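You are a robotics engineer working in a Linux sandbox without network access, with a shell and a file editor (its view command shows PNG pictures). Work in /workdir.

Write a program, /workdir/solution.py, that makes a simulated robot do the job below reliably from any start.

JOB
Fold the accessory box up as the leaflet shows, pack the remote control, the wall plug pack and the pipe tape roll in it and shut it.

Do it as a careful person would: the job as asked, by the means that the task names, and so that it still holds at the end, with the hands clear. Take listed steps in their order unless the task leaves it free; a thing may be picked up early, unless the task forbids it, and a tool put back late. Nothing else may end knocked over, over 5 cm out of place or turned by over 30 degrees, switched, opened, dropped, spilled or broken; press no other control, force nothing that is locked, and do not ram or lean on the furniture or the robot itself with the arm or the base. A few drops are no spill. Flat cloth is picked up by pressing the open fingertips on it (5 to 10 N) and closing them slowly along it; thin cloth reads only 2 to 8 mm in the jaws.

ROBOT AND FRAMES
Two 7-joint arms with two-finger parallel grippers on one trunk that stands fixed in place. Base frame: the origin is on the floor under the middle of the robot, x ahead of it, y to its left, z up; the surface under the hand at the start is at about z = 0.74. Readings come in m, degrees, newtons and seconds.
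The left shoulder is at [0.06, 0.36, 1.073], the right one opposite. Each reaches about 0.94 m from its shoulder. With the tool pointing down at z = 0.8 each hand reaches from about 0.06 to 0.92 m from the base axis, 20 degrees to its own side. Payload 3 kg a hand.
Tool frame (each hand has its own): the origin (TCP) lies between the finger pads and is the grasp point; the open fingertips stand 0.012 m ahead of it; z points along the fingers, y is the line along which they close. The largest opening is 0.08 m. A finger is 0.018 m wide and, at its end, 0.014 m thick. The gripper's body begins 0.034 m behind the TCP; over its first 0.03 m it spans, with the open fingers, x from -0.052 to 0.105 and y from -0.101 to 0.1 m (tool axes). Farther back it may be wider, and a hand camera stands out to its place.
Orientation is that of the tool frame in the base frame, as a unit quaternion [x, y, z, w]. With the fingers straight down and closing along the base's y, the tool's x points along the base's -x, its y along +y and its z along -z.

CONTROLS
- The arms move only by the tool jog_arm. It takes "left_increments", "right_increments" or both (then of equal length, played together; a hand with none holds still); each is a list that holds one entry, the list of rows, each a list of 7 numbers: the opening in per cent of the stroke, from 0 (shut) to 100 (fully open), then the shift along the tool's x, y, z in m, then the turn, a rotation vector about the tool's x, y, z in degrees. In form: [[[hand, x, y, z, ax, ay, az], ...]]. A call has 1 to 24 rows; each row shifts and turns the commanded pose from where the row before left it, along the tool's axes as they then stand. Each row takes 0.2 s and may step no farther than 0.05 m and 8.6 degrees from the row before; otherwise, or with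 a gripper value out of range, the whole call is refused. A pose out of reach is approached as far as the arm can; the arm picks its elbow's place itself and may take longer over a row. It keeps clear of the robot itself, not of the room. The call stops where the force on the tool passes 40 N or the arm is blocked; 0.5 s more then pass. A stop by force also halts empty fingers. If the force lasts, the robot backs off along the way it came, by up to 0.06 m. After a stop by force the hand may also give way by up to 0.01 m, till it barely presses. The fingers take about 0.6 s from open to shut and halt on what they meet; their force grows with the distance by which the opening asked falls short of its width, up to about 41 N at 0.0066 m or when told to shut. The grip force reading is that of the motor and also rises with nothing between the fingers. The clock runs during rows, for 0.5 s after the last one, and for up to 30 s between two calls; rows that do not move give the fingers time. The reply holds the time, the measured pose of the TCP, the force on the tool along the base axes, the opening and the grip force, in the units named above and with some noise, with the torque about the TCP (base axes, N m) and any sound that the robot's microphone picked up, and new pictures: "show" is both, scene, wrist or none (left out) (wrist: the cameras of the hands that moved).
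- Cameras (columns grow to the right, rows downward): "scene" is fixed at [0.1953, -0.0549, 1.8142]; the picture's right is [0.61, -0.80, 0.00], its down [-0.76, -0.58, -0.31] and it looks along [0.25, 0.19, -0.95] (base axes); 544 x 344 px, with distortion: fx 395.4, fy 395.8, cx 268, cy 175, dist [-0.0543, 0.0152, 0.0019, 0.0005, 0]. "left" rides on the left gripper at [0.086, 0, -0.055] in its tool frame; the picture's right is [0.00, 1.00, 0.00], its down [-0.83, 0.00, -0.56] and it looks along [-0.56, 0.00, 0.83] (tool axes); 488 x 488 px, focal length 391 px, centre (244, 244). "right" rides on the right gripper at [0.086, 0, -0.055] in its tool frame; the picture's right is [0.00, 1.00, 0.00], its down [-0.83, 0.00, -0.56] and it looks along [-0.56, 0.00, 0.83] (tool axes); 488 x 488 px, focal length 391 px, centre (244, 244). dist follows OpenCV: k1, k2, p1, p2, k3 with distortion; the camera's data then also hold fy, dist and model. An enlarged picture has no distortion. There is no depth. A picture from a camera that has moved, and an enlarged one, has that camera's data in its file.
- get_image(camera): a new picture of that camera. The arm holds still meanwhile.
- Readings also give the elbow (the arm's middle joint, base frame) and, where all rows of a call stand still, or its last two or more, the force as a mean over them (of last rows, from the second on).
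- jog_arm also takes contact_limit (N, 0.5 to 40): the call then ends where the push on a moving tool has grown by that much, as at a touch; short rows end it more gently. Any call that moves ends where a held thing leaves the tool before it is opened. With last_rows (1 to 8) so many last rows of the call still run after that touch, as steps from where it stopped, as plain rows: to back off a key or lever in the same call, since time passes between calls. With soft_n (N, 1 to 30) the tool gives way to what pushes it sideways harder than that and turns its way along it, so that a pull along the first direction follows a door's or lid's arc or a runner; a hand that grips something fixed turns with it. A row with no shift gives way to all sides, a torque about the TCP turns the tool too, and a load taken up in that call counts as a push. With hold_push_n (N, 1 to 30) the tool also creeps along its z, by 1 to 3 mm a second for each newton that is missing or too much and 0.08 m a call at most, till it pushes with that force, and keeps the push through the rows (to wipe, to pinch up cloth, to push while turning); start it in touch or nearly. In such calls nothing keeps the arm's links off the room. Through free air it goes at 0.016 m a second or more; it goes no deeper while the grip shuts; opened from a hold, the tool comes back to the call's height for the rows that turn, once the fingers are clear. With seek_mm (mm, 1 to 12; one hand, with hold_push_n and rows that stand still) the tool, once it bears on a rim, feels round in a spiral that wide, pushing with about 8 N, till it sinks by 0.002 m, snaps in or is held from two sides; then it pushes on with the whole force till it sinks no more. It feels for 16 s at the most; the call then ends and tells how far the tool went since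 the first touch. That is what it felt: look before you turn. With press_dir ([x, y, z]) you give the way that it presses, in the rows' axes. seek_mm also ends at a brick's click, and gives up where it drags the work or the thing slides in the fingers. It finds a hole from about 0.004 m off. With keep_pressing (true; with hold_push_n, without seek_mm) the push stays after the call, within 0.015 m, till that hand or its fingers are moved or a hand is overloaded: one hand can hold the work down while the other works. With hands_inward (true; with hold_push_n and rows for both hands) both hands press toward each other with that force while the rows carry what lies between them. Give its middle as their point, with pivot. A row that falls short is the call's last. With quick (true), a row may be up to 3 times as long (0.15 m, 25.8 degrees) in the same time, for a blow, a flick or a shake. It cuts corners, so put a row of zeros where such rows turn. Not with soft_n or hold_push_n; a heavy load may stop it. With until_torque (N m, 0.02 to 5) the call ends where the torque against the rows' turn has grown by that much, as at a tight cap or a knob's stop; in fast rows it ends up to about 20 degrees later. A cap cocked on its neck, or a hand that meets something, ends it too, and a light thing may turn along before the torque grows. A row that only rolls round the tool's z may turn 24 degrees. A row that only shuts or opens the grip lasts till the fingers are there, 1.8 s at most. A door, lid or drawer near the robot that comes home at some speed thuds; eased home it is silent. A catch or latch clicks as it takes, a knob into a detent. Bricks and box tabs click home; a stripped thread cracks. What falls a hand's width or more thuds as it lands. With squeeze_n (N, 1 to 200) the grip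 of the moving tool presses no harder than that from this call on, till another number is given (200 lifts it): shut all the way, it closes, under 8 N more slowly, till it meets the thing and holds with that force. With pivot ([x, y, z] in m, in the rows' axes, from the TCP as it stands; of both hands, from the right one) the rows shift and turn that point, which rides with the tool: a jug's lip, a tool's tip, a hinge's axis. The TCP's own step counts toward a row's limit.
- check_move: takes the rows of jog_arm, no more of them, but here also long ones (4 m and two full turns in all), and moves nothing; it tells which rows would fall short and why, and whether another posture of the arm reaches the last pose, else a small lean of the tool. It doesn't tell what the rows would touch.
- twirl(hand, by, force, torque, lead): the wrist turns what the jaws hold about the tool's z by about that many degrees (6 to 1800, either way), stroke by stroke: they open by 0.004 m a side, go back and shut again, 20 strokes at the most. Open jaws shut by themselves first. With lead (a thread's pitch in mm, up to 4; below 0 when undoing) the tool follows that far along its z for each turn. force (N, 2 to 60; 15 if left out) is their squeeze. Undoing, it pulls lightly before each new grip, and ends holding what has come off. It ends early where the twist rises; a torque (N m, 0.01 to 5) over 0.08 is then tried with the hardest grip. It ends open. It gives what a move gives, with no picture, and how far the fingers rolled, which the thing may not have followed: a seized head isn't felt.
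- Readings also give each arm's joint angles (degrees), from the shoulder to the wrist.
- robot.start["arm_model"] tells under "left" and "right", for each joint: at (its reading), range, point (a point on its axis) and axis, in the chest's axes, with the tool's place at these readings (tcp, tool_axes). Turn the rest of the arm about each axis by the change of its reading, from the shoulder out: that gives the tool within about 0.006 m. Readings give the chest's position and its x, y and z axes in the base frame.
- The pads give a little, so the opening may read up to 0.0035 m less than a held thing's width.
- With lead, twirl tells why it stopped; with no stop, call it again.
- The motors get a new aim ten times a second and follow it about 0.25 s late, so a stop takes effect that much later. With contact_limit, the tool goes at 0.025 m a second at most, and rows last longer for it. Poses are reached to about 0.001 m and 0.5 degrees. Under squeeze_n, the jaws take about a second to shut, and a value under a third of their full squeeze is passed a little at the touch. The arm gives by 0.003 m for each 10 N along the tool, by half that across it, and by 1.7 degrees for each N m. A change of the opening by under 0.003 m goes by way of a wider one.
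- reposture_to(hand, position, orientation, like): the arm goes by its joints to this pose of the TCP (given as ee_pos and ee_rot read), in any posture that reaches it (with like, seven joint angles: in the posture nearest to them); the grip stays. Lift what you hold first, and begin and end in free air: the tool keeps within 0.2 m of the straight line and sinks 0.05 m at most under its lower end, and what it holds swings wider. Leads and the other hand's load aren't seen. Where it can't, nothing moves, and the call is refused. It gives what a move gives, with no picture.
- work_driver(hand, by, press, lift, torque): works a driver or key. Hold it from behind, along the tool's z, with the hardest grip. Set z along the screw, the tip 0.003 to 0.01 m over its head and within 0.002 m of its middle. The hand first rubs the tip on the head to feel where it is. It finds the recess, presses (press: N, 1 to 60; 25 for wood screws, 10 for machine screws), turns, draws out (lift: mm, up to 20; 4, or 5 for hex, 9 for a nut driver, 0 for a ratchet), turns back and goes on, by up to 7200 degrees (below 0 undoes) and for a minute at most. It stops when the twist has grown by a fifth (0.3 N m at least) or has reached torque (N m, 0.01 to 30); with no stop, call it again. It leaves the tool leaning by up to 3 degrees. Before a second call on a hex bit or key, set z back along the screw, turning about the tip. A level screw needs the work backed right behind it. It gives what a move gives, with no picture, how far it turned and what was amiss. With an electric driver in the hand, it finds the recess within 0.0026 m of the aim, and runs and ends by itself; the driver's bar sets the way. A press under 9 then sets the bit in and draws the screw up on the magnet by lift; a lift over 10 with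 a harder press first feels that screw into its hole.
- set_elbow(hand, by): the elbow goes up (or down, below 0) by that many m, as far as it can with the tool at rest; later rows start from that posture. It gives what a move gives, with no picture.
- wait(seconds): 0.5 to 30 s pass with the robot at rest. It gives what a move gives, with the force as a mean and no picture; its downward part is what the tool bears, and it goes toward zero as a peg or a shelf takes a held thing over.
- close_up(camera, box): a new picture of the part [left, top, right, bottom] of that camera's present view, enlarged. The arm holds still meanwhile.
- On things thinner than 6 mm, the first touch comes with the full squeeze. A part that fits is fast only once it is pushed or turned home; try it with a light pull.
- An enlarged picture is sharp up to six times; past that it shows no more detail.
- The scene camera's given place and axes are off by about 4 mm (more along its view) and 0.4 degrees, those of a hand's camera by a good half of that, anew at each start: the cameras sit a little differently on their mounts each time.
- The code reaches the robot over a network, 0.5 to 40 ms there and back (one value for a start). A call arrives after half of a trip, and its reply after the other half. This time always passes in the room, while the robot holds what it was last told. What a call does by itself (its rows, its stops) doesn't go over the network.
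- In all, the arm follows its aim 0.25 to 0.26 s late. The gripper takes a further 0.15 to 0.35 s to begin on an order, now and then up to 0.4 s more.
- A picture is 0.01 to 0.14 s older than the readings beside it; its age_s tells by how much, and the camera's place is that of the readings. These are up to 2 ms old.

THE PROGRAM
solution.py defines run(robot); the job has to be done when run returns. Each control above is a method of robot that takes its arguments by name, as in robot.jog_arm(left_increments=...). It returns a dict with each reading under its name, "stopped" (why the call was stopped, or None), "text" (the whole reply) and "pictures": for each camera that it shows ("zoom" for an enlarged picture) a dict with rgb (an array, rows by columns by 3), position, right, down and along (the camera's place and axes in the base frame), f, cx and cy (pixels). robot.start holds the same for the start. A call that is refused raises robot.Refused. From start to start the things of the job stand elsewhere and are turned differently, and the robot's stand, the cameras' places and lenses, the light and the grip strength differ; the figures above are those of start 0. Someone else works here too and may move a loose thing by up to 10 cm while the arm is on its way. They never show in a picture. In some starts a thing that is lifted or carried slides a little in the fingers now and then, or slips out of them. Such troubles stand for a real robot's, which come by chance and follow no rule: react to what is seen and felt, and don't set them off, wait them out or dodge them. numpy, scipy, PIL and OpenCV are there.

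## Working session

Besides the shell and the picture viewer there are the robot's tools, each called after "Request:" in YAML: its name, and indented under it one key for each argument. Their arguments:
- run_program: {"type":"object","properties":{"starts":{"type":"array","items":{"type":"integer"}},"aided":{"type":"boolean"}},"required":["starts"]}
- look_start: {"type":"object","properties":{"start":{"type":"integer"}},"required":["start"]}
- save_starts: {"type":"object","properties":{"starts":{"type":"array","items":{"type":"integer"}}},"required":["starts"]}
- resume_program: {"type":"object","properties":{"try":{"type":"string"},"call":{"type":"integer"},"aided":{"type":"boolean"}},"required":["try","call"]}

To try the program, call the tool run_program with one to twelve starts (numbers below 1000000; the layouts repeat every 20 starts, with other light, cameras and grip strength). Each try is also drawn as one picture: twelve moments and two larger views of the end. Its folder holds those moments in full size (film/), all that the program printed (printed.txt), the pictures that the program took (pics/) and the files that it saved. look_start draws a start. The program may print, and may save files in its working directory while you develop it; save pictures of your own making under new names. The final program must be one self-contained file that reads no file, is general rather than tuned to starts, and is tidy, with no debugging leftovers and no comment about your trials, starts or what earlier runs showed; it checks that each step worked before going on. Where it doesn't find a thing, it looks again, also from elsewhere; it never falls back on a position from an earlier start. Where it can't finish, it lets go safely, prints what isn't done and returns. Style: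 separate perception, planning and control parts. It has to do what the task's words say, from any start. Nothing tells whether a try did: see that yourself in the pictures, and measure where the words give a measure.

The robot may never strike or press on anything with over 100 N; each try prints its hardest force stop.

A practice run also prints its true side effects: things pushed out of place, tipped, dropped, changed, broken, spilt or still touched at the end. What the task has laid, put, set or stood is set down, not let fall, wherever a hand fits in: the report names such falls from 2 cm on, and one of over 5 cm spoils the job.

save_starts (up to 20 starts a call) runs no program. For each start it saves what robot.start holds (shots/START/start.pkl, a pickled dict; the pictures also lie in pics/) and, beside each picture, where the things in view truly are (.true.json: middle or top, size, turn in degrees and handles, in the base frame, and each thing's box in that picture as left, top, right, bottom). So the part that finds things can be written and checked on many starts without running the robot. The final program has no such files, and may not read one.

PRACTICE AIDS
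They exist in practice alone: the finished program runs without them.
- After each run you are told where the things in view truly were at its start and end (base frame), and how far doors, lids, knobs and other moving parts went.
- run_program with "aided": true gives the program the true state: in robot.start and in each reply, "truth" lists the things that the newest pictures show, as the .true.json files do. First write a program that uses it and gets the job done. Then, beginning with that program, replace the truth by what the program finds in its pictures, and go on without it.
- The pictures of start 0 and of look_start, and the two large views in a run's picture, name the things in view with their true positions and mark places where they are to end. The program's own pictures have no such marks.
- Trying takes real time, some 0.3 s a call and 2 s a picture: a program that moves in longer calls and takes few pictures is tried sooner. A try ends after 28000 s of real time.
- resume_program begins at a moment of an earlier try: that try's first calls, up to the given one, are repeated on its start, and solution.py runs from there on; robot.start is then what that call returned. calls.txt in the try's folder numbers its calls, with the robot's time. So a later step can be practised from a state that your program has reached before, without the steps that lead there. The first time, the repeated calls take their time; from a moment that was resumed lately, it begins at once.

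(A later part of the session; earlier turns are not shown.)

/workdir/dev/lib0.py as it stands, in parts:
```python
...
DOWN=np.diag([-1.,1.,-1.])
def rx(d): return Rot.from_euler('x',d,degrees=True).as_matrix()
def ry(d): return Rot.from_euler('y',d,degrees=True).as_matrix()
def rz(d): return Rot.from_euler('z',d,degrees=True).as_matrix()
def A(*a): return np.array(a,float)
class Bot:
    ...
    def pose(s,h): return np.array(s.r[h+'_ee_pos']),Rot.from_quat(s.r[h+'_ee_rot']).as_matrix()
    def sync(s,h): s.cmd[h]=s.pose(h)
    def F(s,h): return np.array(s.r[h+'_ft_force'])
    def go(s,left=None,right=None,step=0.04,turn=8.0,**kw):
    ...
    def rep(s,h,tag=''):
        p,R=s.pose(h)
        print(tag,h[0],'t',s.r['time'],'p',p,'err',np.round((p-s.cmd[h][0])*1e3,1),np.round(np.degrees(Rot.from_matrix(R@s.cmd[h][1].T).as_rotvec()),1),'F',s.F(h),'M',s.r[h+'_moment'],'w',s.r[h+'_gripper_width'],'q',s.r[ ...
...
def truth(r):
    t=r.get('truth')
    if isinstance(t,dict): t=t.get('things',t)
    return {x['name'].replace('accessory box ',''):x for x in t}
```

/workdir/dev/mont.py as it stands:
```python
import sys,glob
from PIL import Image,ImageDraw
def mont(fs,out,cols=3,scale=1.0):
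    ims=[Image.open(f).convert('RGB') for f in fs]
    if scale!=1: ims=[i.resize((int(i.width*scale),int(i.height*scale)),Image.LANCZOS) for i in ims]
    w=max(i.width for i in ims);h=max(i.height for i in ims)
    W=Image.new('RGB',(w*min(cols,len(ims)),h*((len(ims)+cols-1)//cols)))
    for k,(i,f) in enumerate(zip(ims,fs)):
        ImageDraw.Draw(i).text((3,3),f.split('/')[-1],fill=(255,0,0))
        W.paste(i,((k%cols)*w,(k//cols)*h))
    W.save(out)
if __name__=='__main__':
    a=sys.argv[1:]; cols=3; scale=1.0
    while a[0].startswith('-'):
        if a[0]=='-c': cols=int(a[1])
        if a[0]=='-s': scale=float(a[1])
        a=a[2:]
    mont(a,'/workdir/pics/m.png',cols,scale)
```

View /workdir/pics/rect.png

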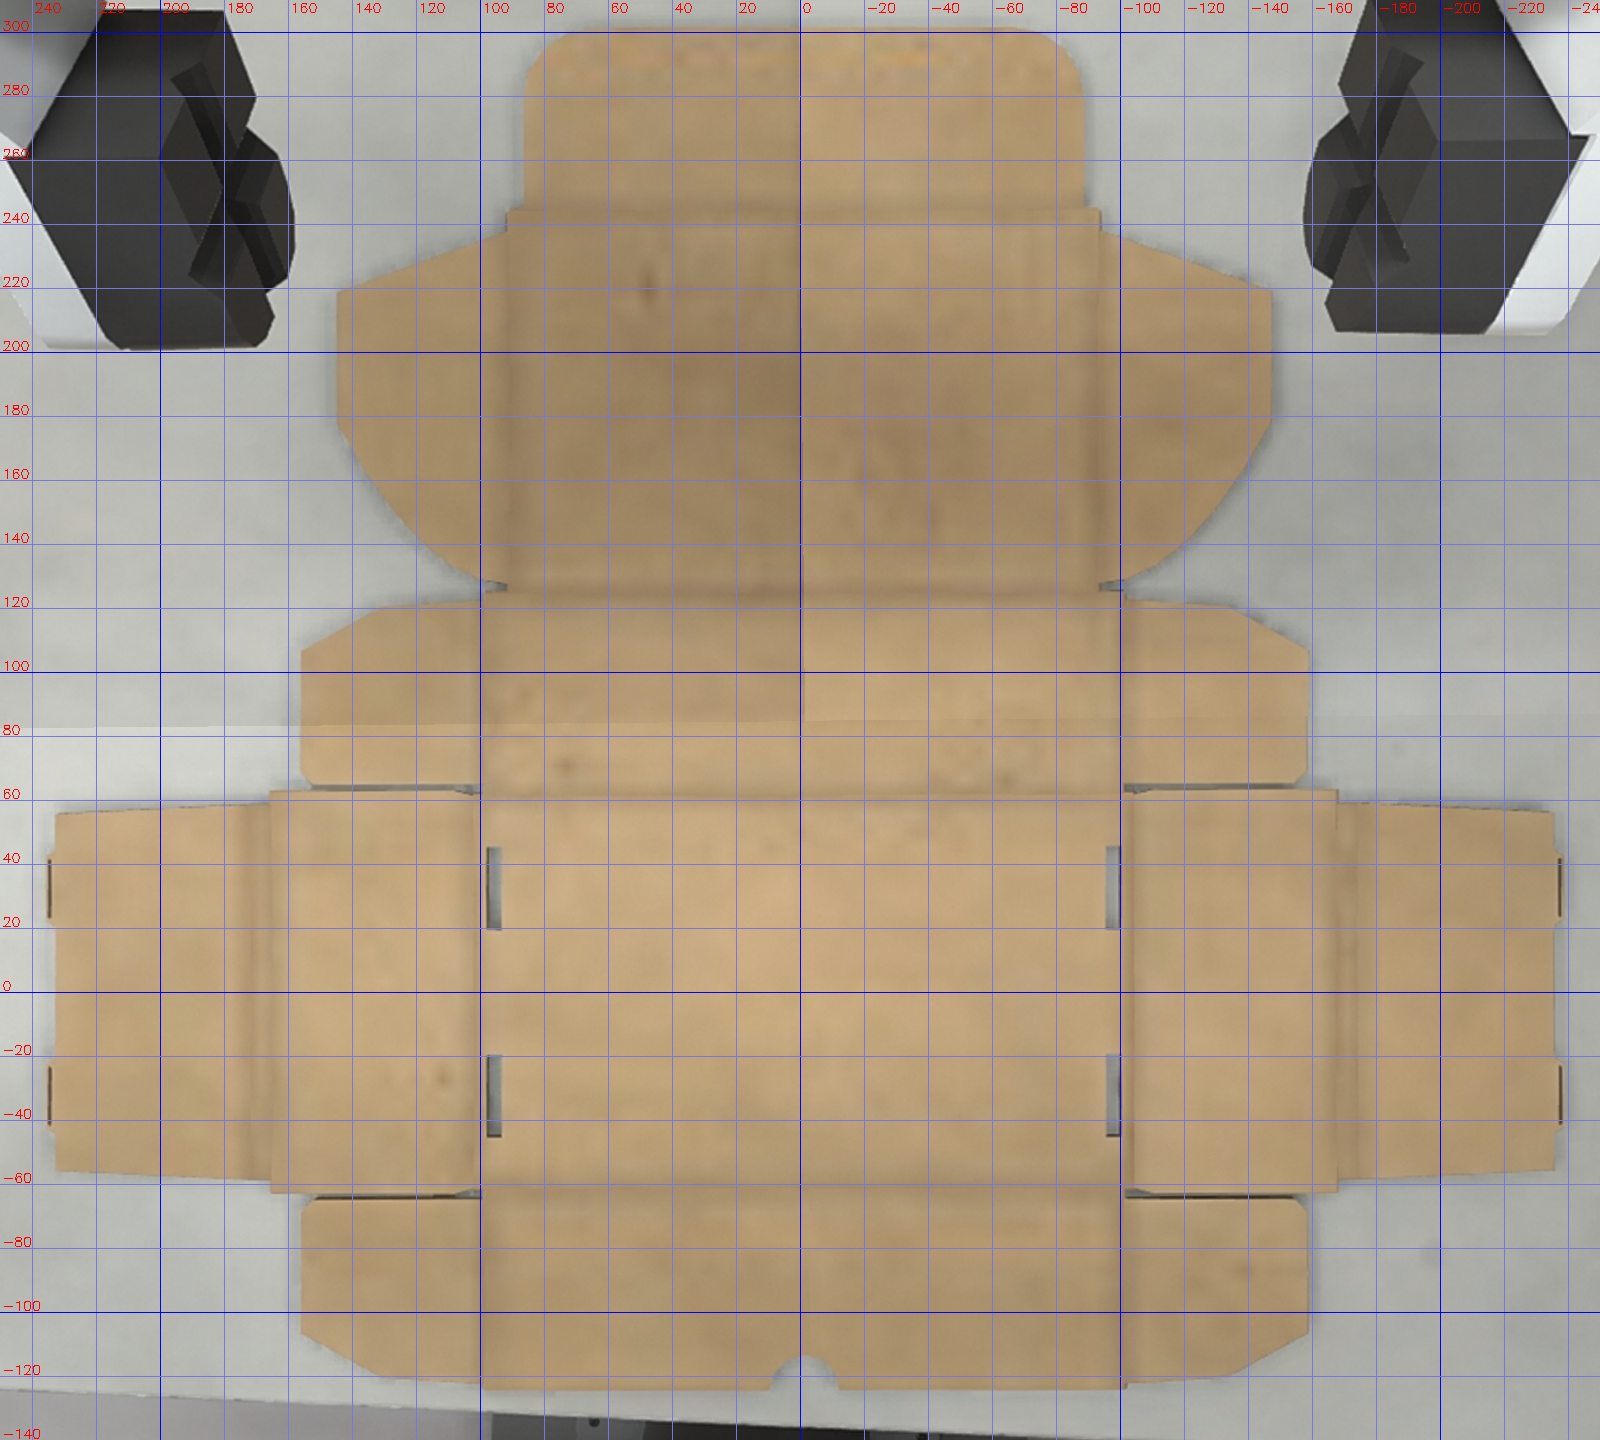

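View /workdir/pics/m.png

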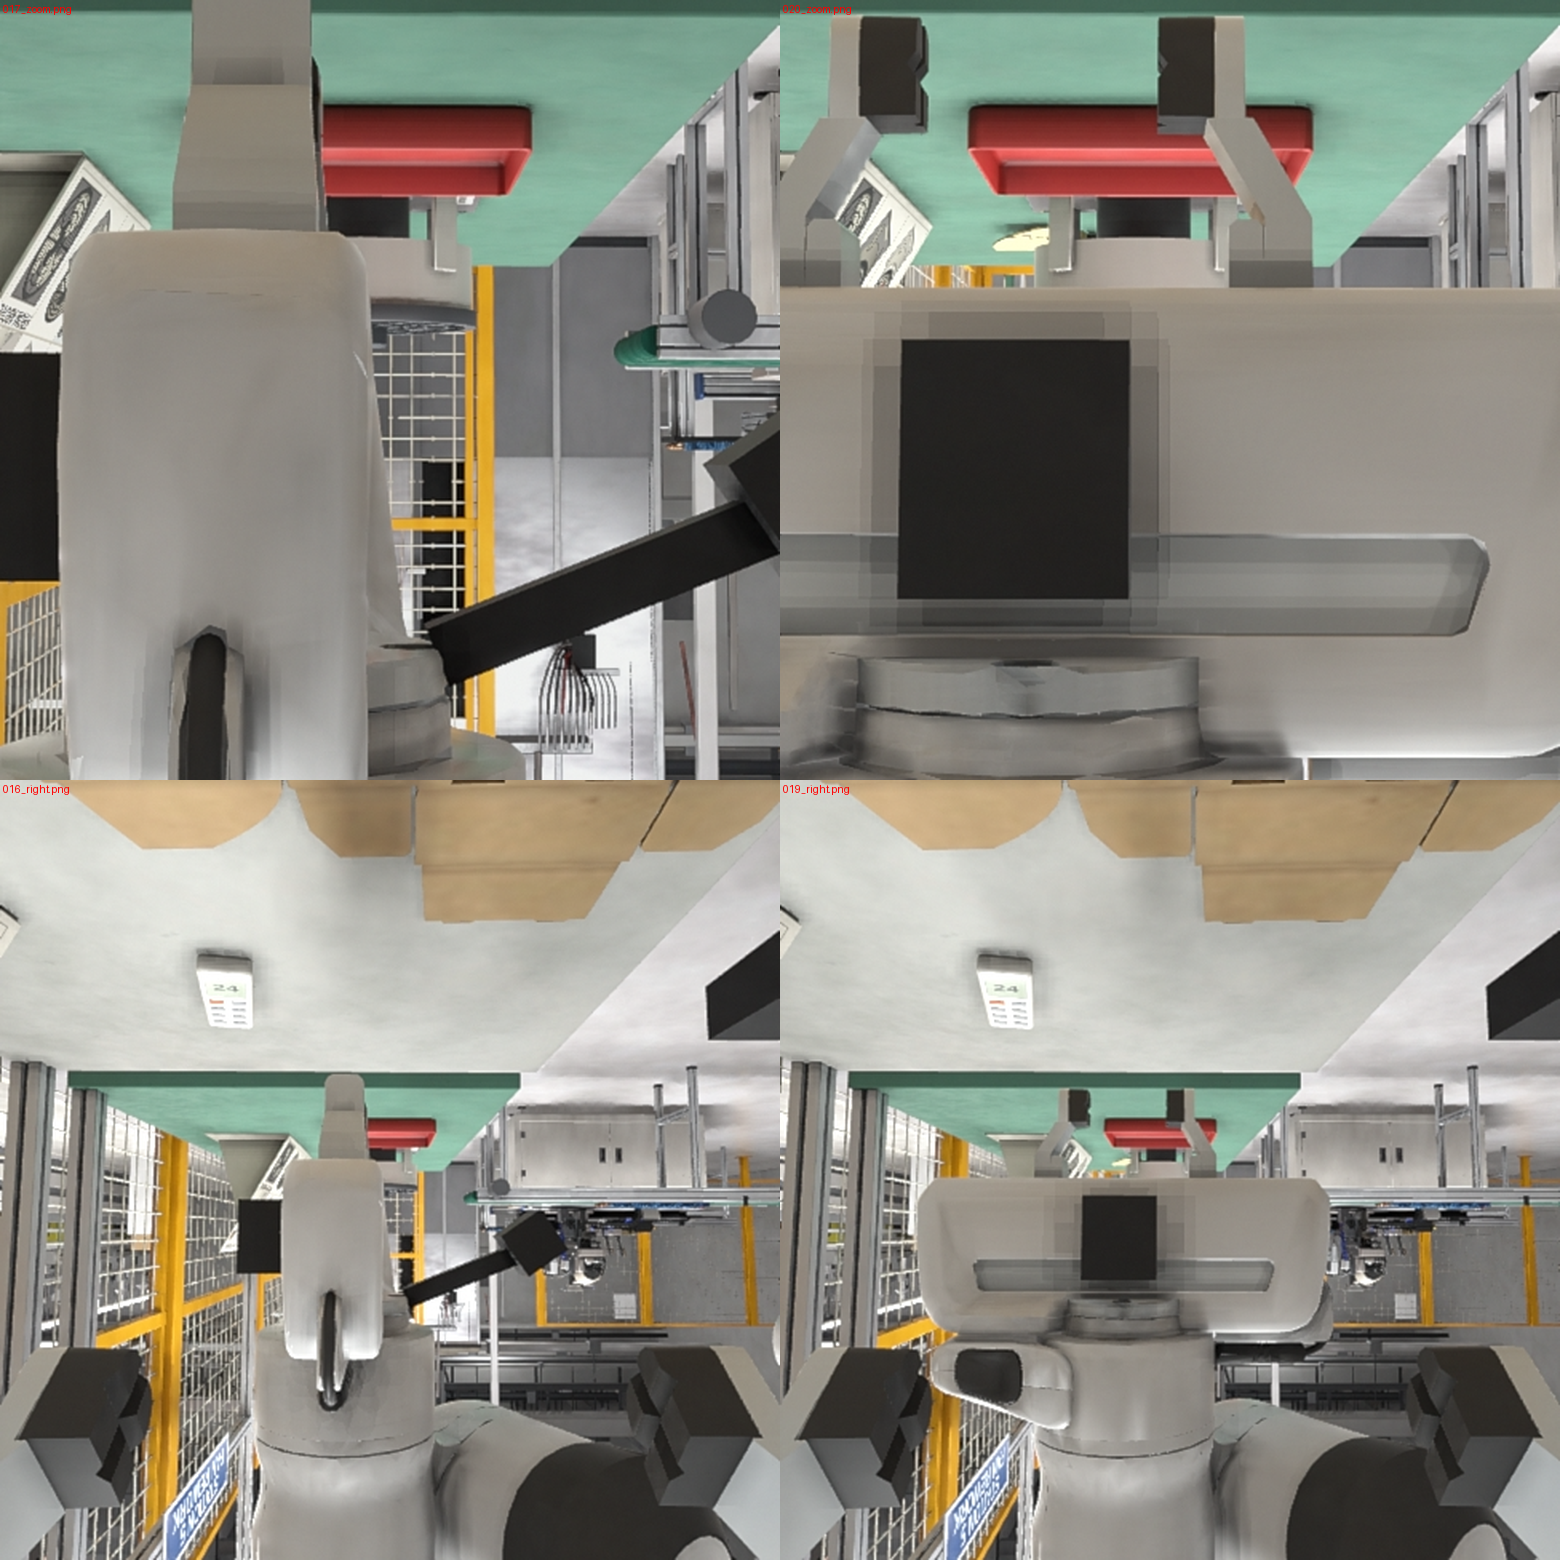

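```bash
cd /workdir/dev && cat >> lib0.py <<'E'
def angles(r):
    T=truth(r); b=T.get('accessory box')
    print('   t',r['time'],'box',b and (b['centre'],b['yaw'],b['tilt']),{k:v['now'] for k,v in T.items() if 'now' in v})
def frame(T):
    l,r=T['left inner wall'],T['right inner wall']
    d=A(*l['centre'])-A(*r['centre']); th=np.degrees(np.arctan2(-d[0],d[1]))
    c=(A(*l['centre'])+A(*r['centre']))/2; c[2]=0.74
    return c,rz(th)
E
cat > e2.py <<'E'
def run(robot):
    t0=time.time()
    b=Bot(robot); c=A(0.458,-0.0152,0.74); B=rz(2.55)
    P=lambda u,v,w: c+B@A(u,v,w)/1e3
    RL=B@rz(90)@ry(-0)@DOWN
    RL=B@rx(-40)@rz(90)@DOWN; print(RL)
    tipL=lambda u,v,w: P(u,v,w)-RL@A(0,0,0.012)
    RR=B@rz(-90)@DOWN; RR=B@DOWN
    tipR=lambda u,v,w: P(u,v,w)-RR@A(0,0,0.012)
    b.go(left=(tipL(0,80,120),RL,0),right=(tipR(-136,-70,200),RR,0)); b.rep('left'); b.rep('right')
    b.go(left=(tipL(0,80,14),RL,0),right=(tipR(-136,-70,60),RR,0)); b.rep('left'); b.rep('right'); print(time.time()-t0)
    b.go(left=(tipL(0,80,14),RL,0),hold_push_n=15,press_dir=list(RL.T@A(0,0,-1)),keep_pressing=True); b.rep('left'); print(b.r['text'])
    b.go(right=(tipR(-136,-70,6),RR,0)); b.rep('right'); b.rep('left')
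    b.go(right=(tipR(-136,-70,-3),RR,0),step=0.001,contact_limit=3); b.rep('right'); print(b.r['text'])
    b.go(right=(tipR(-136,-70,0.5),RR,0)); b.rep('right');print(time.time()-t0)
    for u in (-134,-133,-132,-131.5):
        b.go(right=(tipR(u,-70,0.5),RR,0)); b.rep('right')
    for a in (5,10,20,30,45,60):
        r=61; ar=np.radians(a)
        b.go(right=(tipR(-61.5-r*np.cos(ar)-9,-70,0.5+r*np.sin(ar)),RR,0),show='wrist' if a in(10,45) else 'none'); b.rep('right',a)
        if a in (10,45): angles(b.r)
    print(time.time()-t0)
E
cat lib0.py e2.py > ../solution.py
```

```text
(no output)
```

Request:
run_program:
  starts: [1]
  aided: true

```text
start 1: the program ran to its end; ended at 17 s after 16 calls; force stops 0; side effects: kit box is still touched; picture: runs/004_start1/film.png
truly, at the start (base frame, m): accessory box middle [0.458, -0.015, 0.741], turned -87.0 degrees; remote control middle [0.672, 0.346, 0.749], turned 169.0 degrees; accessory box inside top [0.462, -0.015, 0.743], turned -87.0 degrees; wall plug pack middle [0.729, -0.217, 0.751], turned 1.0 degrees; pipe tape roll middle [0.408, -0.331, 0.752], turned 105.0 degrees; accessory box left lid wing middle [0.638, 0.108, 0.741], turned to 0.0 degrees (shut 90.0, open 0.0); accessory box left back ear middle [0.544, 0.116, 0.741], turned to 0.0 degrees (shut 90.0, open 0.0); accessory box left inner wall middle [0.449, 0.189, 0.741], turned to 0.0 degrees (shut 90.0, open 0.0); accessory box left wall top middle [0.451, 0.155, 0.741], turned to 0.0 degrees (shut 90.0, open 0.0); accessory box left outer wall middle [0.452, 0.12, 0.741], turned to 0.0 degrees (shut 90.0, open 0.0); accessory box right inner wall middle [0.467, -0.219, 0.741], turned to 0.0 degrees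 (shut 90.0, open 0.0); accessory box lid middle [0.643, -0.007, 0.741], turned to -0.0 degrees (shut 90.0, open 0.0); accessory box right wall top middle [0.466, -0.185, 0.741], turned to 0.0 degrees (shut 90.0, open 0.0); accessory box back wall middle [0.551, -0.011, 0.741], turned to -0.0 degrees (shut 90.0, open 0.0); accessory box tuck flap middle [0.73, -0.003, 0.741], turned to -0.0 degrees (shut 90.0, open 0.0); accessory box right outer wall middle [0.464, -0.15, 0.741], turned to 0.0 degrees (shut 90.0, open 0.0)
truly, at the end (base frame, m): accessory box middle [0.46, -0.015, 0.741], turned -87.0 degrees; remote control middle [0.672, 0.346, 0.749], turned 169.0 degrees; accessory box inside top [0.464, -0.015, 0.743], turned -87.0 degrees; wall plug pack middle [0.729, -0.217, 0.751], turned 1.0 degrees; accessory box right front ear middle [0.375, -0.147, 0.742], turned to 0.0 degrees (shut 90.0, open 0.0); accessory box front wall middle [0.367, -0.02, 0.742], turned to 1.3 degrees (shut 90.0, open 0.0); accessory box left front ear middle [0.362, 0.107, 0.742], turned to 0.0 degrees (shut 90.0, open 0.0); accessory box left back ear middle [0.545, 0.117, 0.742], turned to 0.0 degrees (shut 90.0, open 0.0); accessory box left inner wall middle [0.449, 0.189, 0.742], turned to -0.0 degrees (shut 90.0, open 0.0); accessory box back wall middle [0.553, -0.01, 0.741], turned to 0.0 degrees (shut 90.0, open 0.0); accessory box right outer wall middle [0.467, -0.15, 0.742], turned to 0.0 degrees (shut 90.0, open 0.0); accessory box right wall top middle [0.469, -0.185, 0.742], turned to -0.0 degrees (shut 90.0, open 0.0); accessory box right inner wall middle [0.471, -0.219, 0.742], turned to -0.0 degrees (shut 90.0, open 0.0); accessory box left lid wing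 middle [0.639, 0.11, 0.742], turned to 0.0 degrees (shut 90.0, open 0.0); accessory box lid middle [0.644, -0.005, 0.742], turned to -0.0 degrees (shut 90.0, open 0.0); accessory box right back ear middle [0.559, -0.137, 0.742], turned to 0.0 degrees (shut 90.0, open 0.0)
truly, parts that move: accessory box left lid wing turns from 90 (shut) to 0 (open) degrees: 0 at the start, 0 to 0 on the way, 0 at the end; accessory box left back ear turns from 90 (shut) to 0 (open) degrees: 0 at the start, 0 to 0 on the way, 0 at the end; accessory box left inner wall turns from 90 (shut) to 0 (open) degrees: 0 at the start, 0 to 0 on the way, -0 at the end; accessory box left wall top turns from 90 (shut) to 0 (open) degrees: 0 at the start, 0 to 0 on the way, -0 at the end; accessory box left outer wall turns from 90 (shut) to 0 (open) degrees: 0 at the start, 0 to 0 on the way, 0 at the end; accessory box right inner wall turns from 90 (shut) to 0 (open) degrees: 0 at the start, 0 to 0 on the way, -0 at the end; accessory box lid turns from 90 (shut) to 0 (open) degrees: -0 at the start, -0 to -0 on the way, -0 at the end; accessory box right wall top turns from 90 (shut) to 0 (open) degrees: 0 at the start, 0 to 0 on the way, -0 at the end
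 row's line, as far along as the tool got
 r t 9.1 p [ 0.3255 -0.0908  0.7522] err [ 0.3  0.4 -0.3] [0.1 0.1 0.2] F [0.  0.5 0.7] M [0.0, 0.01, -0.04] w 0.0 q [30.9, 21.6, 6.9, 154.7, -32.4, 4.5, 67.0]
16.57281184196472
 r t 9.8 p [ 0.3269 -0.092   0.7523] err [-0.3 -0.9 -0.2] [0.1 0.1 0.2] F [-1.1 -0.8  2.6] M [-0.01, -0.02, 0.03] w 0.0 q [30.7, 21.7, 6.9, 154.7, -32.4, 4.5, 66.8]
 r t 10.6 p [ 0.3287 -0.0922  0.7525] err [ 0.5 -1.2  0. ] [0.1 0.1 0.2] F [-0.4 -0.6  0.3] M [0.0, 0.01, 0.02] w 0.0 q [30.3, 21.7, 7.2, 154.5, -32.3, 4.7, 66.4]
 r t 11.3 p [ 0.33   -0.0916  0.7524] err [ 0.8 -0.6 -0.1] [0.1 0.1 0.2] F [-2.9 -1.4  0.9] M [-0.04, 0.03, -0.03] w 0.0 q [29.9, 21.8, 7.5, 154.3, -32.1, 4.9, 66.2]
 r t 12.1 p [ 0.3304 -0.0916  0.7524] err [ 0.7 -0.6 -0.1] [0.1 0.1 0.2] F [-2.8 -0.7 -0.1] M [0.0, 0.04, 0.01] w 0.0 q [29.9, 21.8, 7.5, 154.3, -32.1, 4.9, 66.1]
5 r t 12.8 p [ 0.331  -0.0917  0.7581] err [ 1.  -0.7  0.3] [0.1 0.  0.1] F [0.3 0.2 0. ] M [0.0, 0.01, 0.03] w 0.0 q [28.6, 20.6, 8.8, 154.7, -31.3, 5.7, 65.4]
10 r t 13.6 p [ 0.3316 -0.092   0.7626] err [ 0.9 -1.1 -0.5] [0.1 0.1 0.2] F [ 1.  -0.5  0.5] M [0.01, 0.0, 0.01] w 0.0 q [27.4, 19.7, 10.1, 155.0, -30.5, 6.4, 64.5]
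   t 13.6 box ([0.46, -0.015, 0.741], -87.0, 0) {'left outer wall': 0.0, 'right front ear': 0.0, 'front wall': 1.3, 'left wall top': -0.0, 'left front ear': 0.0, 'left back ear': 0.0, 'left inner wall': -0.0, 'back wall': 0.0, 'right outer wall': 0.0, 'right wall top': -0.0, 'left lid wing': 0.0}
20 r t 14.3 p [ 0.3338 -0.0917  0.7724] err [ 0.4 -0.9 -1. ] [-0.3 -0.   0.1] F [ 0.4 -0.1 -0.4] M [-0.01, 0.03, -0.04] w 0.0 q [25.3, 17.8, 12.6, 155.3, -28.7, 8.6, 63.2]
30 r t 15.1 p [ 0.3375 -0.0916  0.7826] err [-0.4 -1.  -0.4] [-0.3 -0.   0.1] F [ 0.3 -0.1 -0.5] M [0.0, -0.01, 0.0] w 0.0 q [22.5, 15.9, 15.6, 155.6, -26.1, 10.3, 60.6]
45 r t 15.8 p [ 0.3474 -0.0906  0.796 ] err [-0.2 -0.4  0.4] [-0.3 -0.   0.1] F [0.2 0.  0. ] M [-0.03, 0.02, 0.01] w 0.0 q [18.9, 13.8, 19.5, 155.1, -22.0, 13.0, 56.6]
   t 15.8 box ([0.46, -0.015, 0.741], -87.0, 0) {'left outer wall': 0.0, 'right front ear': 0.0, 'left wall top': -0.0, 'front wall': 1.3, 'left front ear': 0.0, 'left back ear': 0.0, 'left inner wall': -0.0, 'back wall': 0.0, 'right outer wall': 0.0, 'right wall top': -0.0, 'right inner wall': -0.0}
60 r t 16.6 p [ 0.3597 -0.0892  0.8054] err [-0.5  0.4  0.1] [-0.3  0.1  0.1] F [0.  0.2 0.4] M [0.02, 0.03, 0.0] w 0.0 q [16.6, 12.9, 21.4, 153.8, -19.1, 15.2, 53.4]
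42.70577621459961
```

```bash
cd /workdir; d=$(ls -d runs/* | tail -1); grep -v "elbow\|chest\|_rot\|moment\|grip\|joint" $d/printed.txt; python3 dev/mont.py -c 3 $(ls $d/pics/*.png | grep -v 000_) $(ls $d/film/*.png | tail -1)
```

```text
[[ 0.0341 -0.999   0.0286]
 [-0.7653 -0.0445 -0.6422]
 [ 0.6428 -0.     -0.766 ]]
 l t 3.2 p [0.4536 0.0717 0.8688] err [-0.5 -0.7 -0.4] [-0.2 -0.   0.2] F [-0.3  0.1  0.7] M [0.02, 0.02, -0.04] w 0.0001 q [14.1, 10.5, 18.2, 142.7, 85.6, 29.1, 45.6]
 r t 3.2 p [ 0.3251 -0.0911  0.9513] err [-0.1  0.1 -0.7] [-0.1 -0.2 -0.3] F [ 0.  -0.4  0.2] M [0.04, -0.06, -0.02] w 0.0 q [21.8, -20.0, 25.4, 158.0, 12.6, 40.8, 33.9]
 l t 4.5 p [0.4533 0.0715 0.7647] err [-0.8 -0.9  1.5] [-0.2 -0.1 -0.2] F [0.2 0.4 1.1] M [0.03, 0.01, -0.05] w 0.0001 q [14.4, 28.9, 17.3, 134.7, 99.8, 26.0, 24.6]
 r t 4.5 p [ 0.3261 -0.0914  0.8116] err [ 0.9 -0.2 -0.4] [-0.   0.1  0.2] F [ 0.4 -0.8 -0.7] M [0.03, -0.01, 0.01] w 0.0 q [17.1, 8.9, 24.4, 159.0, -15.6, 13.5, 53.7]
5.626692295074463
 l t 5.3 p [0.4534 0.0716 0.76  ] err [-0.7 -0.8 -3.2] [-0.1 -0.1 -0.1] F [0.  0.2 0.3] M [-0.04, 0.0, 0.03] w 0.0001 q [14.4, 29.6, 17.2, 134.3, 100.3, 25.9, 24.0]
time: 5.3
left_ee_pos: [0.4534, 0.0716, 0.76]
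left_ft_force: [0.0, 0.2, 0.3]
left_still pressing with: 15
right_ee_pos: [0.3265, -0.0914, 0.8114]
right_ft_force: [0.0, 0.2, 0.0]
 r t 6.2 p [ 0.325  -0.0903  0.7577] err [-0.2  0.9 -0.3] [0.2 0.1 0.2] F [-0.1  0.1  0.2] M [0.0, -0.01, 0.0] w 0.0 q [29.6, 20.6, 8.4, 155.1, -31.7, 5.3, 66.4]
 l t 6.2 p [0.4536 0.0719 0.7579] err [-0.5 -0.5 -5.3] [-0.3 -0.1 -0.2] F [-3.5  1.5 16. ] M [-0.02, 0.05, 0.04] w 0.0001 q [14.4, 30.1, 17.1, 134.0, 100.6, 26.0, 23.3]
STOP stopped in row 8 (right hand): the force on the tool changed by as much as was asked; the commanded pose now lies on the row's line, as far along as the tool got
 r t 8.3 p [ 0.3246 -0.0907  0.7523] err [0. 0. 0.] [0. 0. 0.] F [-1.3  0.   0.9] M [-0.01, -0.01, -0.01] w 0.0 q [31.1, 21.6, 6.8, 154.8, -32.5, 4.4, 67.2]
time: 8.3
left_ee_pos: [0.4537, 0.0719, 0.7578]
left_ft_force: [-3.5, 0.8, 14.4]
left_still pressing with: 15
right_ee_pos: [0.3246, -0.0907, 0.7523]
right_ft_force: [-1.3, 0.0, 0.9]
stopped in row 8 (right hand): the force on the tool changed by as much as was asked; the commanded pose now lies on the row's line, as far along as the tool got
 r t 9.1 p [ 0.3255 -0.0908  0.7522] err [ 0.3  0.4 -0.3] [0.1 0.1 0.2] F [0.  0.5 0.7] M [0.0, 0.01, -0.04] w 0.0 q [30.9, 21.6, 6.9, 154.7, -32.4, 4.5, 67.0]
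16.57281184196472
 r t 9.8 p [ 0.3269 -0.092   0.7523] err [-0.3 -0.9 -0.2] [0.1 0.1 0.2] F [-1.1 -0.8  2.6] M [-0.01, -0.02, 0.03] w 0.0 q [30.7, 21.7, 6.9, 154.7, -32.4, 4.5, 66.8]
 r t 10.6 p [ 0.3287 -0.0922  0.7525] err [ 0.5 -1.2  0. ] [0.1 0.1 0.2] F [-0.4 -0.6  0.3] M [0.0, 0.01, 0.02] w 0.0 q [30.3, 21.7, 7.2, 154.5, -32.3, 4.7, 66.4]
 r t 11.3 p [ 0.33   -0.0916  0.7524] err [ 0.8 -0.6 -0.1] [0.1 0.1 0.2] F [-2.9 -1.4  0.9] M [-0.04, 0.03, -0.03] w 0.0 q [29.9, 21.8, 7.5, 154.3, -32.1, 4.9, 66.2]
 r t 12.1 p [ 0.3304 -0.0916  0.7524] err [ 0.7 -0.6 -0.1] [0.1 0.1 0.2] F [-2.8 -0.7 -0.1] M [0.0, 0.04, 0.01] w 0.0 q [29.9, 21.8, 7.5, 154.3, -32.1, 4.9, 66.1]
5 r t 12.8 p [ 0.331  -0.0917  0.7581] err [ 1.  -0.7  0.3] [0.1 0.  0.1] F [0.3 0.2 0. ] M [0.0, 0.01, 0.03] w 0.0 q [28.6, 20.6, 8.8, 154.7, -31.3, 5.7, 65.4]
10 r t 13.6 p [ 0.3316 -0.092   0.7626] err [ 0.9 -1.1 -0.5] [0.1 0.1 0.2] F [ 1.  -0.5  0.5] M [0.01, 0.0, 0.01] w 0.0 q [27.4, 19.7, 10.1, 155.0, -30.5, 6.4, 64.5]
   t 13.6 box ([0.46, -0.015, 0.741], -87.0, 0) {'left outer wall': 0.0, 'right front ear': 0.0, 'front wall': 1.3, 'left wall top': -0.0, 'left front ear': 0.0, 'left back ear': 0.0, 'left inner wall': -0.0, 'back wall': 0.0, 'right outer wall': 0.0, 'right wall top': -0.0, 'left lid wing': 0.0}
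20 r t 14.3 p [ 0.3338 -0.0917  0.7724] err [ 0.4 -0.9 -1. ] [-0.3 -0.   0.1] F [ 0.4 -0.1 -0.4] M [-0.01, 0.03, -0.04] w 0.0 q [25.3, 17.8, 12.6, 155.3, -28.7, 8.6, 63.2]
30 r t 15.1 p [ 0.3375 -0.0916  0.7826] err [-0.4 -1.  -0.4] [-0.3 -0.   0.1] F [ 0.3 -0.1 -0.5] M [0.0, -0.01, 0.0] w 0.0 q [22.5, 15.9, 15.6, 155.6, -26.1, 10.3, 60.6]
45 r t 15.8 p [ 0.3474 -0.0906  0.796 ] err [-0.2 -0.4  0.4] [-0.3 -0.   0.1] F [0.2 0.  0. ] M [-0.03, 0.02, 0.01] w 0.0 q [18.9, 13.8, 19.5, 155.1, -22.0, 13.0, 56.6]
   t 15.8 box ([0.46, -0.015, 0.741], -87.0, 0) {'left outer wall': 0.0, 'right front ear': 0.0, 'left wall top': -0.0, 'front wall': 1.3, 'left front ear': 0.0, 'left back ear': 0.0, 'left inner wall': -0.0, 'back wall': 0.0, 'right outer wall': 0.0, 'right wall top': -0.0, 'right inner wall': -0.0}
60 r t 16.6 p [ 0.3597 -0.0892  0.8054] err [-0.5  0.4  0.1] [-0.3  0.1  0.1] F [0.  0.2 0.4] M [0.02, 0.03, 0.0] w 0.0 q [16.6, 12.9, 21.4, 153.8, -19.1, 15.2, 53.4]
42.70577621459961
```

View /workdir/pics/m.png

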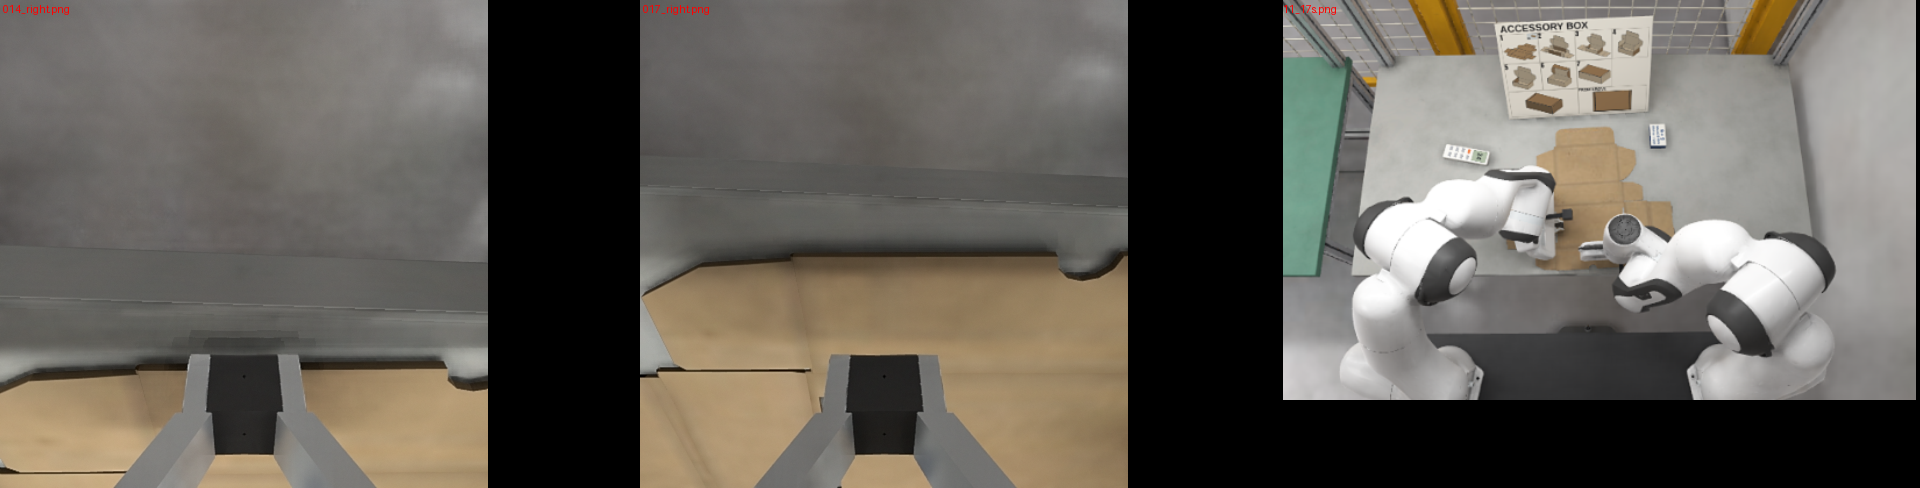

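```bash
cd /workdir/dev && cat >> lib0.py <<'E'
def rep(s,h,tag=''):
    p,R=s.pose(h); tip=s.B.T@(p+R[:,2]*0.012-s.c)*1e3
    print(tag,h[0],'t',s.r['time'],'tip',np.round(tip,1),'err',np.round(s.B.T@(p-s.cmd[h][0])*1e3,1),'F',np.round(s.B.T@s.F(h),1),'w',s.r[h+'_gripper_width'])
Bot.rep=rep
def W(s,u,v,w,R,o=None):
    R=s.B@R; return (s.c+s.B@A(u,v,w)/1e3-R[:,2]*0.012,R,o)
Bot.W=W
def pd(s,h,d): return list(map(float,s.cmd[h][1].T@s.B@np.array(d,float)))
Bot.pd=pd
E
cat > e3.py <<'E'
def run(robot):
    t0=time.time()
    b=Bot(robot); b.c=A(0.458,-0.0152,0.74); b.B=rz(2.55); W=b.W
    RL=ry(30)@rz(0)@DOWN; RR=DOWN
    b.go(left=W(48,20,220,RL,100),right=W(-136,-200,250,RR,0)); b.rep('left'); b.rep('right')
    b.go(left=W(48,0,12,RL)); b.rep('left')
    b.go(left=W(48,0,12,RL),hold_push_n=20,press_dir=b.pd('left',[0,0,-1]),keep_pressing=True); b.rep('left')
    b.go(right=[W(-137,-40,100,RR),W(-137,-40,8,RR)]); b.rep('right'); b.rep('left')
    b.go(right=W(-137,-40,0.5,RR)); b.rep('right')
    b.go(right=[W(-137,-40,0.5,RR)]*5,hold_push_n=5,press_dir=b.pd('right',[1,0,0])); b.rep('right'); print(b.r['text'][-300:])
    b.sync('right')
    p,R=b.pose('right'); tip=b.B.T@(p+R[:,2]*0.012-b.c)*1e3
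    def arc(a): return W(tip[0]+62-62*np.cos(np.radians(a)),-40,tip[2]+62*np.sin(np.radians(a)),RR)
    b.go(right=[arc(a) for a in np.arange(2,25,2)],hold_push_n=5,press_dir=b.pd('right',[1,0,0]),show='wrist'); b.rep('right'); angles(b.r); print(b.r['text'][-300:])
    b.sync('right')
    b.go(right=[arc(a) for a in np.arange(26,50,4)],show='wrist'); b.rep('right'); angles(b.r)
    for u in (-90,-70):
        b.go(right=W(u,-40,42,RR),step=0.01,show='wrist'); b.rep('right'); angles(b.r)
    b.go(right=W(-130,-40,60,RR),step=0.02,show='wrist'); b.rep('right'); angles(b.r)
    robot.wait(seconds=5); angles(robot.get_image(camera='right'))
    b.go(right=[W(-130,-40,45,RR),W(-45,-40,40,RR)],step=0.02,show='wrist'); b.rep('right'); angles(b.r)
    b.go(right=W(-130,-40,60,RR),step=0.02,show='wrist'); b.rep('right'); angles(b.r)
    robot.wait(seconds=5); angles(robot.get_image(camera='right'))
    print(time.time()-t0)
E
cat lib0.py e3.py > ../solution.py; cat > last.sh <<'E'
#!/bin/bash
cd /workdir; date; d=$(ls -d runs/* | tail -1); echo $d; cut -c1-${W:-260} $d/printed.txt | tail -${N:-80}; python3 dev/mont.py -c ${C:-4} -s ${S:-0.75} $(ls $d/pics/*.png | grep -v /000_ | tail -${K:-11}) $(ls $d/film/*.png | tail -1)
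E
chmod +x last.sh
```

```text
(no output)
```

Request:
run_program:
  starts: [1]
  aided: true

```text
start 1: the program crashed; ended at 23 s after 13 calls; force stops 0; side effects: kit box is still touched; picture: runs/005_start1/film.png
truly, at the start (base frame, m): accessory box middle [0.458, -0.015, 0.741], turned -87.0 degrees; remote control middle [0.672, 0.346, 0.749], turned 169.0 degrees; accessory box inside top [0.462, -0.015, 0.743], turned -87.0 degrees; wall plug pack middle [0.729, -0.217, 0.751], turned 1.0 degrees; pipe tape roll middle [0.408, -0.331, 0.752], turned 105.0 degrees; accessory box left lid wing middle [0.638, 0.108, 0.741], turned to 0.0 degrees (shut 90.0, open 0.0); accessory box left back ear middle [0.544, 0.116, 0.741], turned to 0.0 degrees (shut 90.0, open 0.0); accessory box left inner wall middle [0.449, 0.189, 0.741], turned to 0.0 degrees (shut 90.0, open 0.0); accessory box left wall top middle [0.451, 0.155, 0.741], turned to 0.0 degrees (shut 90.0, open 0.0); accessory box left outer wall middle [0.452, 0.12, 0.741], turned to 0.0 degrees (shut 90.0, open 0.0); accessory box right inner wall middle [0.467, -0.219, 0.741], turned to 0.0 degrees (shut 90.0, open 0.0); accessory box lid middle [0.643, -0.007, 0.741], turned to -0.0 degrees (shut 90.0, open 0.0); accessory box right wall top middle [0.466, -0.185, 0.741], turned to 0.0 degrees (shut 90.0, open 0.0); accessory box back wall middle [0.551, -0.011, 0.741], turned to -0.0 degrees (shut 90.0, open 0.0); accessory box tuck flap middle [0.73, -0.003, 0.741], turned to -0.0 degrees (shut 90.0, open 0.0); accessory box right outer wall middle [0.464, -0.15, 0.741], turned to 0.0 degrees (shut 90.0, open 0.0)
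truly, at the end (base frame, m): accessory box middle [0.46, -0.016, 0.741], turned -87.0 degrees; remote control middle [0.672, 0.346, 0.749], turned 169.0 degrees; accessory box inside top [0.464, -0.016, 0.743], turned -87.0 degrees; wall plug pack middle [0.729, -0.217, 0.751], turned 1.0 degrees; accessory box back wall middle [0.553, -0.012, 0.741], turned to 0.0 degrees (shut 90.0, open 0.0); accessory box front wall middle [0.368, -0.02, 0.742], turned to 0.9 degrees (shut 90.0, open 0.0); accessory box right front ear middle [0.375, -0.148, 0.742], turned to -0.0 degrees (shut 90.0, open 0.0); accessory box lid middle [0.645, -0.007, 0.742], turned to -0.0 degrees (shut 90.0, open 0.0); accessory box left back ear middle [0.546, 0.116, 0.742], turned to 0.0 degrees (shut 90.0, open 0.0); accessory box right back ear middle [0.558, -0.139, 0.742], turned to 0.0 degrees (shut 90.0, open 0.0); accessory box left outer wall middle [0.454, 0.119, 0.742], turned to 0.1 degrees (shut 90.0, open 0.0); accessory box right outer wall middle [0.467, -0.151, 0.742], turned to 0.1 degrees (shut 90.0, open 0.0); accessory box left lid wing middle [0.64, 0.108, 0.742], turned to -0.0 degrees (shut 90.0, open 0.0); accessory box right lid wing middle [0.651, -0.123, 0.742], turned to -0.0 degrees (shut 90.0, open 0.0); accessory box left wall top middle [0.452, 0.154, 0.742], turned to -0.0 degrees (shut 90.0, open 0.0); accessory box right wall top middle [0.468, -0.186, 0.742], turned to -0.0 degrees (shut 90.0, open 0.0)
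truly, parts that move: accessory box left lid wing turns from 90 (shut) to 0 (open) degrees: 0 at the start, 0 to 0 on the way, -0 at the end; accessory box left back ear turns from 90 (shut) to 0 (open) degrees: 0 at the start, 0 to 0 on the way, 0 at the end; accessory box left inner wall turns from 90 (shut) to 0 (open) degrees: 0 at the start, 0 to 0 on the way, 0 at the end; accessory box left wall top turns from 90 (shut) to 0 (open) degrees: 0 at the start, 0 to 0 on the way, -0 at the end; accessory box left outer wall turns from 90 (shut) to 0 (open) degrees: 0 at the start, 0 to 0.1 on the way, 0.1 at the end; accessory box right inner wall turns from 90 (shut) to 0 (open) degrees: 0 at the start, 0 to 0 on the way, 0 at the end; accessory box lid turns from 90 (shut) to 0 (open) degrees: -0 at the start, -0 to -0 on the way, -0 at the end; accessory box right wall top turns from 90 (shut) to 0 (open) degrees: 0 at the start, 0 to 0 on the way, -0 at the end
ight outer wall': 0.1, 'left front ear': 0.0, 'left lid wing': -0.0, 'right wall top': -0.0}
ight_grip_force: 24.1
right_joint angles: [22.5, 19.8, 17.6, 149.7, -27.6, 12.7, 63.6]
right_elbow: [0.2191, -0.2688, 1.3481]
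right joints allow a turn about the tool's z of: [120.0, -300.0]
chest position: [-0.0004, 0.0, 1.0731]
chest axes: [[1.0, 0.0, 0.0005], [0.0, 1.0, 0.0], [-0.0005, 0.0, 1.0]]
 r t 13.9 tip [-112.3  -40.4   45.6] err [-0.3 -0.4 -0.1] F [ 0.   0.  -0.2] w 0.0
   t 13.9 box ([0.46, -0.016, 0.741], -87.0, 0) {'back wall': 0.0, 'front wall': 0.9, 'right front ear': -0.0, 'lid': 0.0, 'left back ear': 0.0, 'right back ear': 0.0, 'left outer wall': 0.1, 'right outer wall': 0.1, 'left lid wing': -0.0, 'right lid wing': -0.0, 'left front ear': 0.0}
 r t 15.1 tip [-90.  -40.1  42.3] err [ 0.  -0.1  0.3] F [-0.5 -0.2 -0.1] w 0.0
   t 15.1 box ([0.46, -0.016, 0.741], -87.0, 0) {'back wall': 0.0, 'front wall': 0.9, 'right front ear': -0.0, 'lid': 0.0, 'left back ear': 0.0, 'right back ear': 0.0, 'right outer wall': 0.1, 'left outer wall': 0.1, 'right wall top': -0.0, 'left front ear': 0.0, 'left lid wing': -0.0}
 r t 16.0 tip [-71.4 -39.9  41.4] err [-1.4  0.  -0.6] F [ 0.4 -0.4 -0.8] w 0.0
   t 16.0 box ([0.46, -0.016, 0.741], -87.0, 0) {'back wall': 0.0, 'front wall': 0.9, 'right front ear': -0.0, 'right outer wall': 0.1, 'lid': 0.0, 'left back ear': 0.0, 'right back ear': 0.0, 'left outer wall': 0.1, 'right wall top': -0.0, 'left front ear': 0.0, 'left lid wing': -0.0}
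 r t 17.4 tip [-129.6  -39.4   59.7] err [ 0.3  0.5 -0.3] F [ 0.9 -0.4  0.2] w 0.0
   t 17.4 box ([0.46, -0.016, 0.741], -87.0, 0) {'back wall': 0.0, 'front wall': 0.9, 'right front ear': -0.0, 'lid': -0.0, 'left back ear': 0.0, 'right back ear': 0.0, 'left outer wall': 0.1, 'right outer wall': 0.1, 'left lid wing': -0.0, 'right lid wing': -0.0, 'left wall top': -0.0}
Traceback (most recent call last):
  File "solution.py", line 101, in run
    robot.wait(seconds=5); angles(robot.get_image(camera='right'))
                           ~~~~~~^^^^^^^^^^^^^^^^^^^^^^^^^^^^^^^^^
  File "solution.py", line 67, in angles
    print('   t',r['time'],'box',b and (b['centre'],b['yaw'],b['tilt']),{k:v['now'] for k,v in T.items() if 'now' in v})
                 ~^^^^^^^^
KeyError: 'time'
```

```bash
/workdir/dev/last.sh
```

```text
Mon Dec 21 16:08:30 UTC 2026
runs/005_start1
 l t 2.0 tip [ 48.4  20.3 220.2] err [0.4 0.3 0.2] F [-0.6  0.4  0.6] w 0.0802
 r t 2.0 tip [-136.2 -200.2  249. ] err [-0.2 -0.1 -1. ] F [ 0.2  0.3 -0.2] w 0.0
 l t 3.8 tip [47.6  0.6 12.1] err [-0.3  0.5  0.1] F [-0.8  0.4  0.6] w 0.0802
 l t 4.5 tip [47.8  0.2  7.4] err [-0.2  0.2 -4.6] F [-0.7 -0.1  3.2] w 0.0801
 r t 6.9 tip [-136.3  -41.3    9.8] err [ 0.7 -1.3  1.8] F [-0.7  0.5  0.9] w 0.0
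 l t 6.9 tip [48.1 -0.1  7.1] err [ 0.1 -0.1 -4.9] F [-5.8  1.7 21.1] w 0.0801
 r t 7.6 tip [-136.   -40.1    1.7] err [ 1.  -0.1  1.2] F [0.  0.1 0.4] w 0.0
 r t 9.2 tip [-131.   -40.9    1.1] err [ 6.  -0.9  0.6] F [-4.4  0.5  0.4] w 0.0

right_grip_force: 23.6
right_joint angles: [29.6, 23.3, 11.1, 150.6, -33.3, 7.8, 70.1]
right_elbow: [0.2259, -0.2466, 1.333]
right joints allow a turn about the tool's z of: [120.0, -310.0]
chest position: [-0.0004, 0.0, 1.0731]
chest axes: [[1.0, 0.0, 0.0005], [0.0, 1.0, 0.0], [-0.0005, 0.0, 1.0]]
 r t 12.1 tip [-108.8  -39.7   26.8] err [16.7  0.3  0.5] F [ 0.3 -0.4  0.1] w 0.0
   t 12.1 box ([0.46, -0.016, 0.741], -87.0, 0) {'back wall': 0.0, 'front wall': 0.9, 'right front ear': -0.0, 'lid': 0.0, 'left back ear': 0.0, 'right back ear': 0.0, 'left outer wall': 0.1, 'right outer wall': 0.1, 'left front ear': 0.0, 'left lid wing': -0.
ight_grip_force: 24.1
right_joint angles: [22.5, 19.8, 17.6, 149.7, -27.6, 12.7, 63.6]
right_elbow: [0.2191, -0.2688, 1.3481]
right joints allow a turn about the tool's z of: [120.0, -300.0]
chest position: [-0.0004, 0.0, 1.0731]
chest axes: [[1.0, 0.0, 0.0005], [0.0, 1.0, 0.0], [-0.0005, 0.0, 1.0]]
 r t 13.9 tip [-112.3  -40.4   45.6] err [-0.3 -0.4 -0.1] F [ 0.   0.  -0.2] w 0.0
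   t 13.9 box ([0.46, -0.016, 0.741], -87.0, 0) {'back wall': 0.0, 'front wall': 0.9, 'right front ear': -0.0, 'lid': 0.0, 'left back ear': 0.0, 'right back ear': 0.0, 'left outer wall': 0.1, 'right outer wall': 0.1, 'left lid wing': -0.0, 'right lid wing': -0
 r t 15.1 tip [-90.  -40.1  42.3] err [ 0.  -0.1  0.3] F [-0.5 -0.2 -0.1] w 0.0
   t 15.1 box ([0.46, -0.016, 0.741], -87.0, 0) {'back wall': 0.0, 'front wall': 0.9, 'right front ear': -0.0, 'lid': 0.0, 'left back ear': 0.0, 'right back ear': 0.0, 'right outer wall': 0.1, 'left outer wall': 0.1, 'right wall top': -0.0, 'left front ear': 0
 r t 16.0 tip [-71.4 -39.9  41.4] err [-1.4  0.  -0.6] F [ 0.4 -0.4 -0.8] w 0.0
   t 16.0 box ([0.46, -0.016, 0.741], -87.0, 0) {'back wall': 0.0, 'front wall': 0.9, 'right front ear': -0.0, 'right outer wall': 0.1, 'lid': 0.0, 'left back ear': 0.0, 'right back ear': 0.0, 'left outer wall': 0.1, 'right wall top': -0.0, 'left front ear': 0
 r t 17.4 tip [-129.6  -39.4   59.7] err [ 0.3  0.5 -0.3] F [ 0.9 -0.4  0.2] w 0.0
   t 17.4 box ([0.46, -0.016, 0.741], -87.0, 0) {'back wall': 0.0, 'front wall': 0.9, 'right front ear': -0.0, 'lid': -0.0, 'left back ear': 0.0, 'right back ear': 0.0, 'left outer wall': 0.1, 'right outer wall': 0.1, 'left lid wing': -0.0, 'right lid wing': -
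Traceback (most recent call last):
  File "solution.py", line 101, in run
    robot.wait(seconds=5); angles(robot.get_image(camera='right'))
                           ~~~~~~^^^^^^^^^^^^^^^^^^^^^^^^^^^^^^^^^
  File "solution.py", line 67, in angles
    print('   t',r['time'],'box',b and (b['centre'],b['yaw'],b['tilt']),{k:v['now'] for k,v in T.items() if 'now' in v})
                 ~^^^^^^^^
KeyError: 'time'
```

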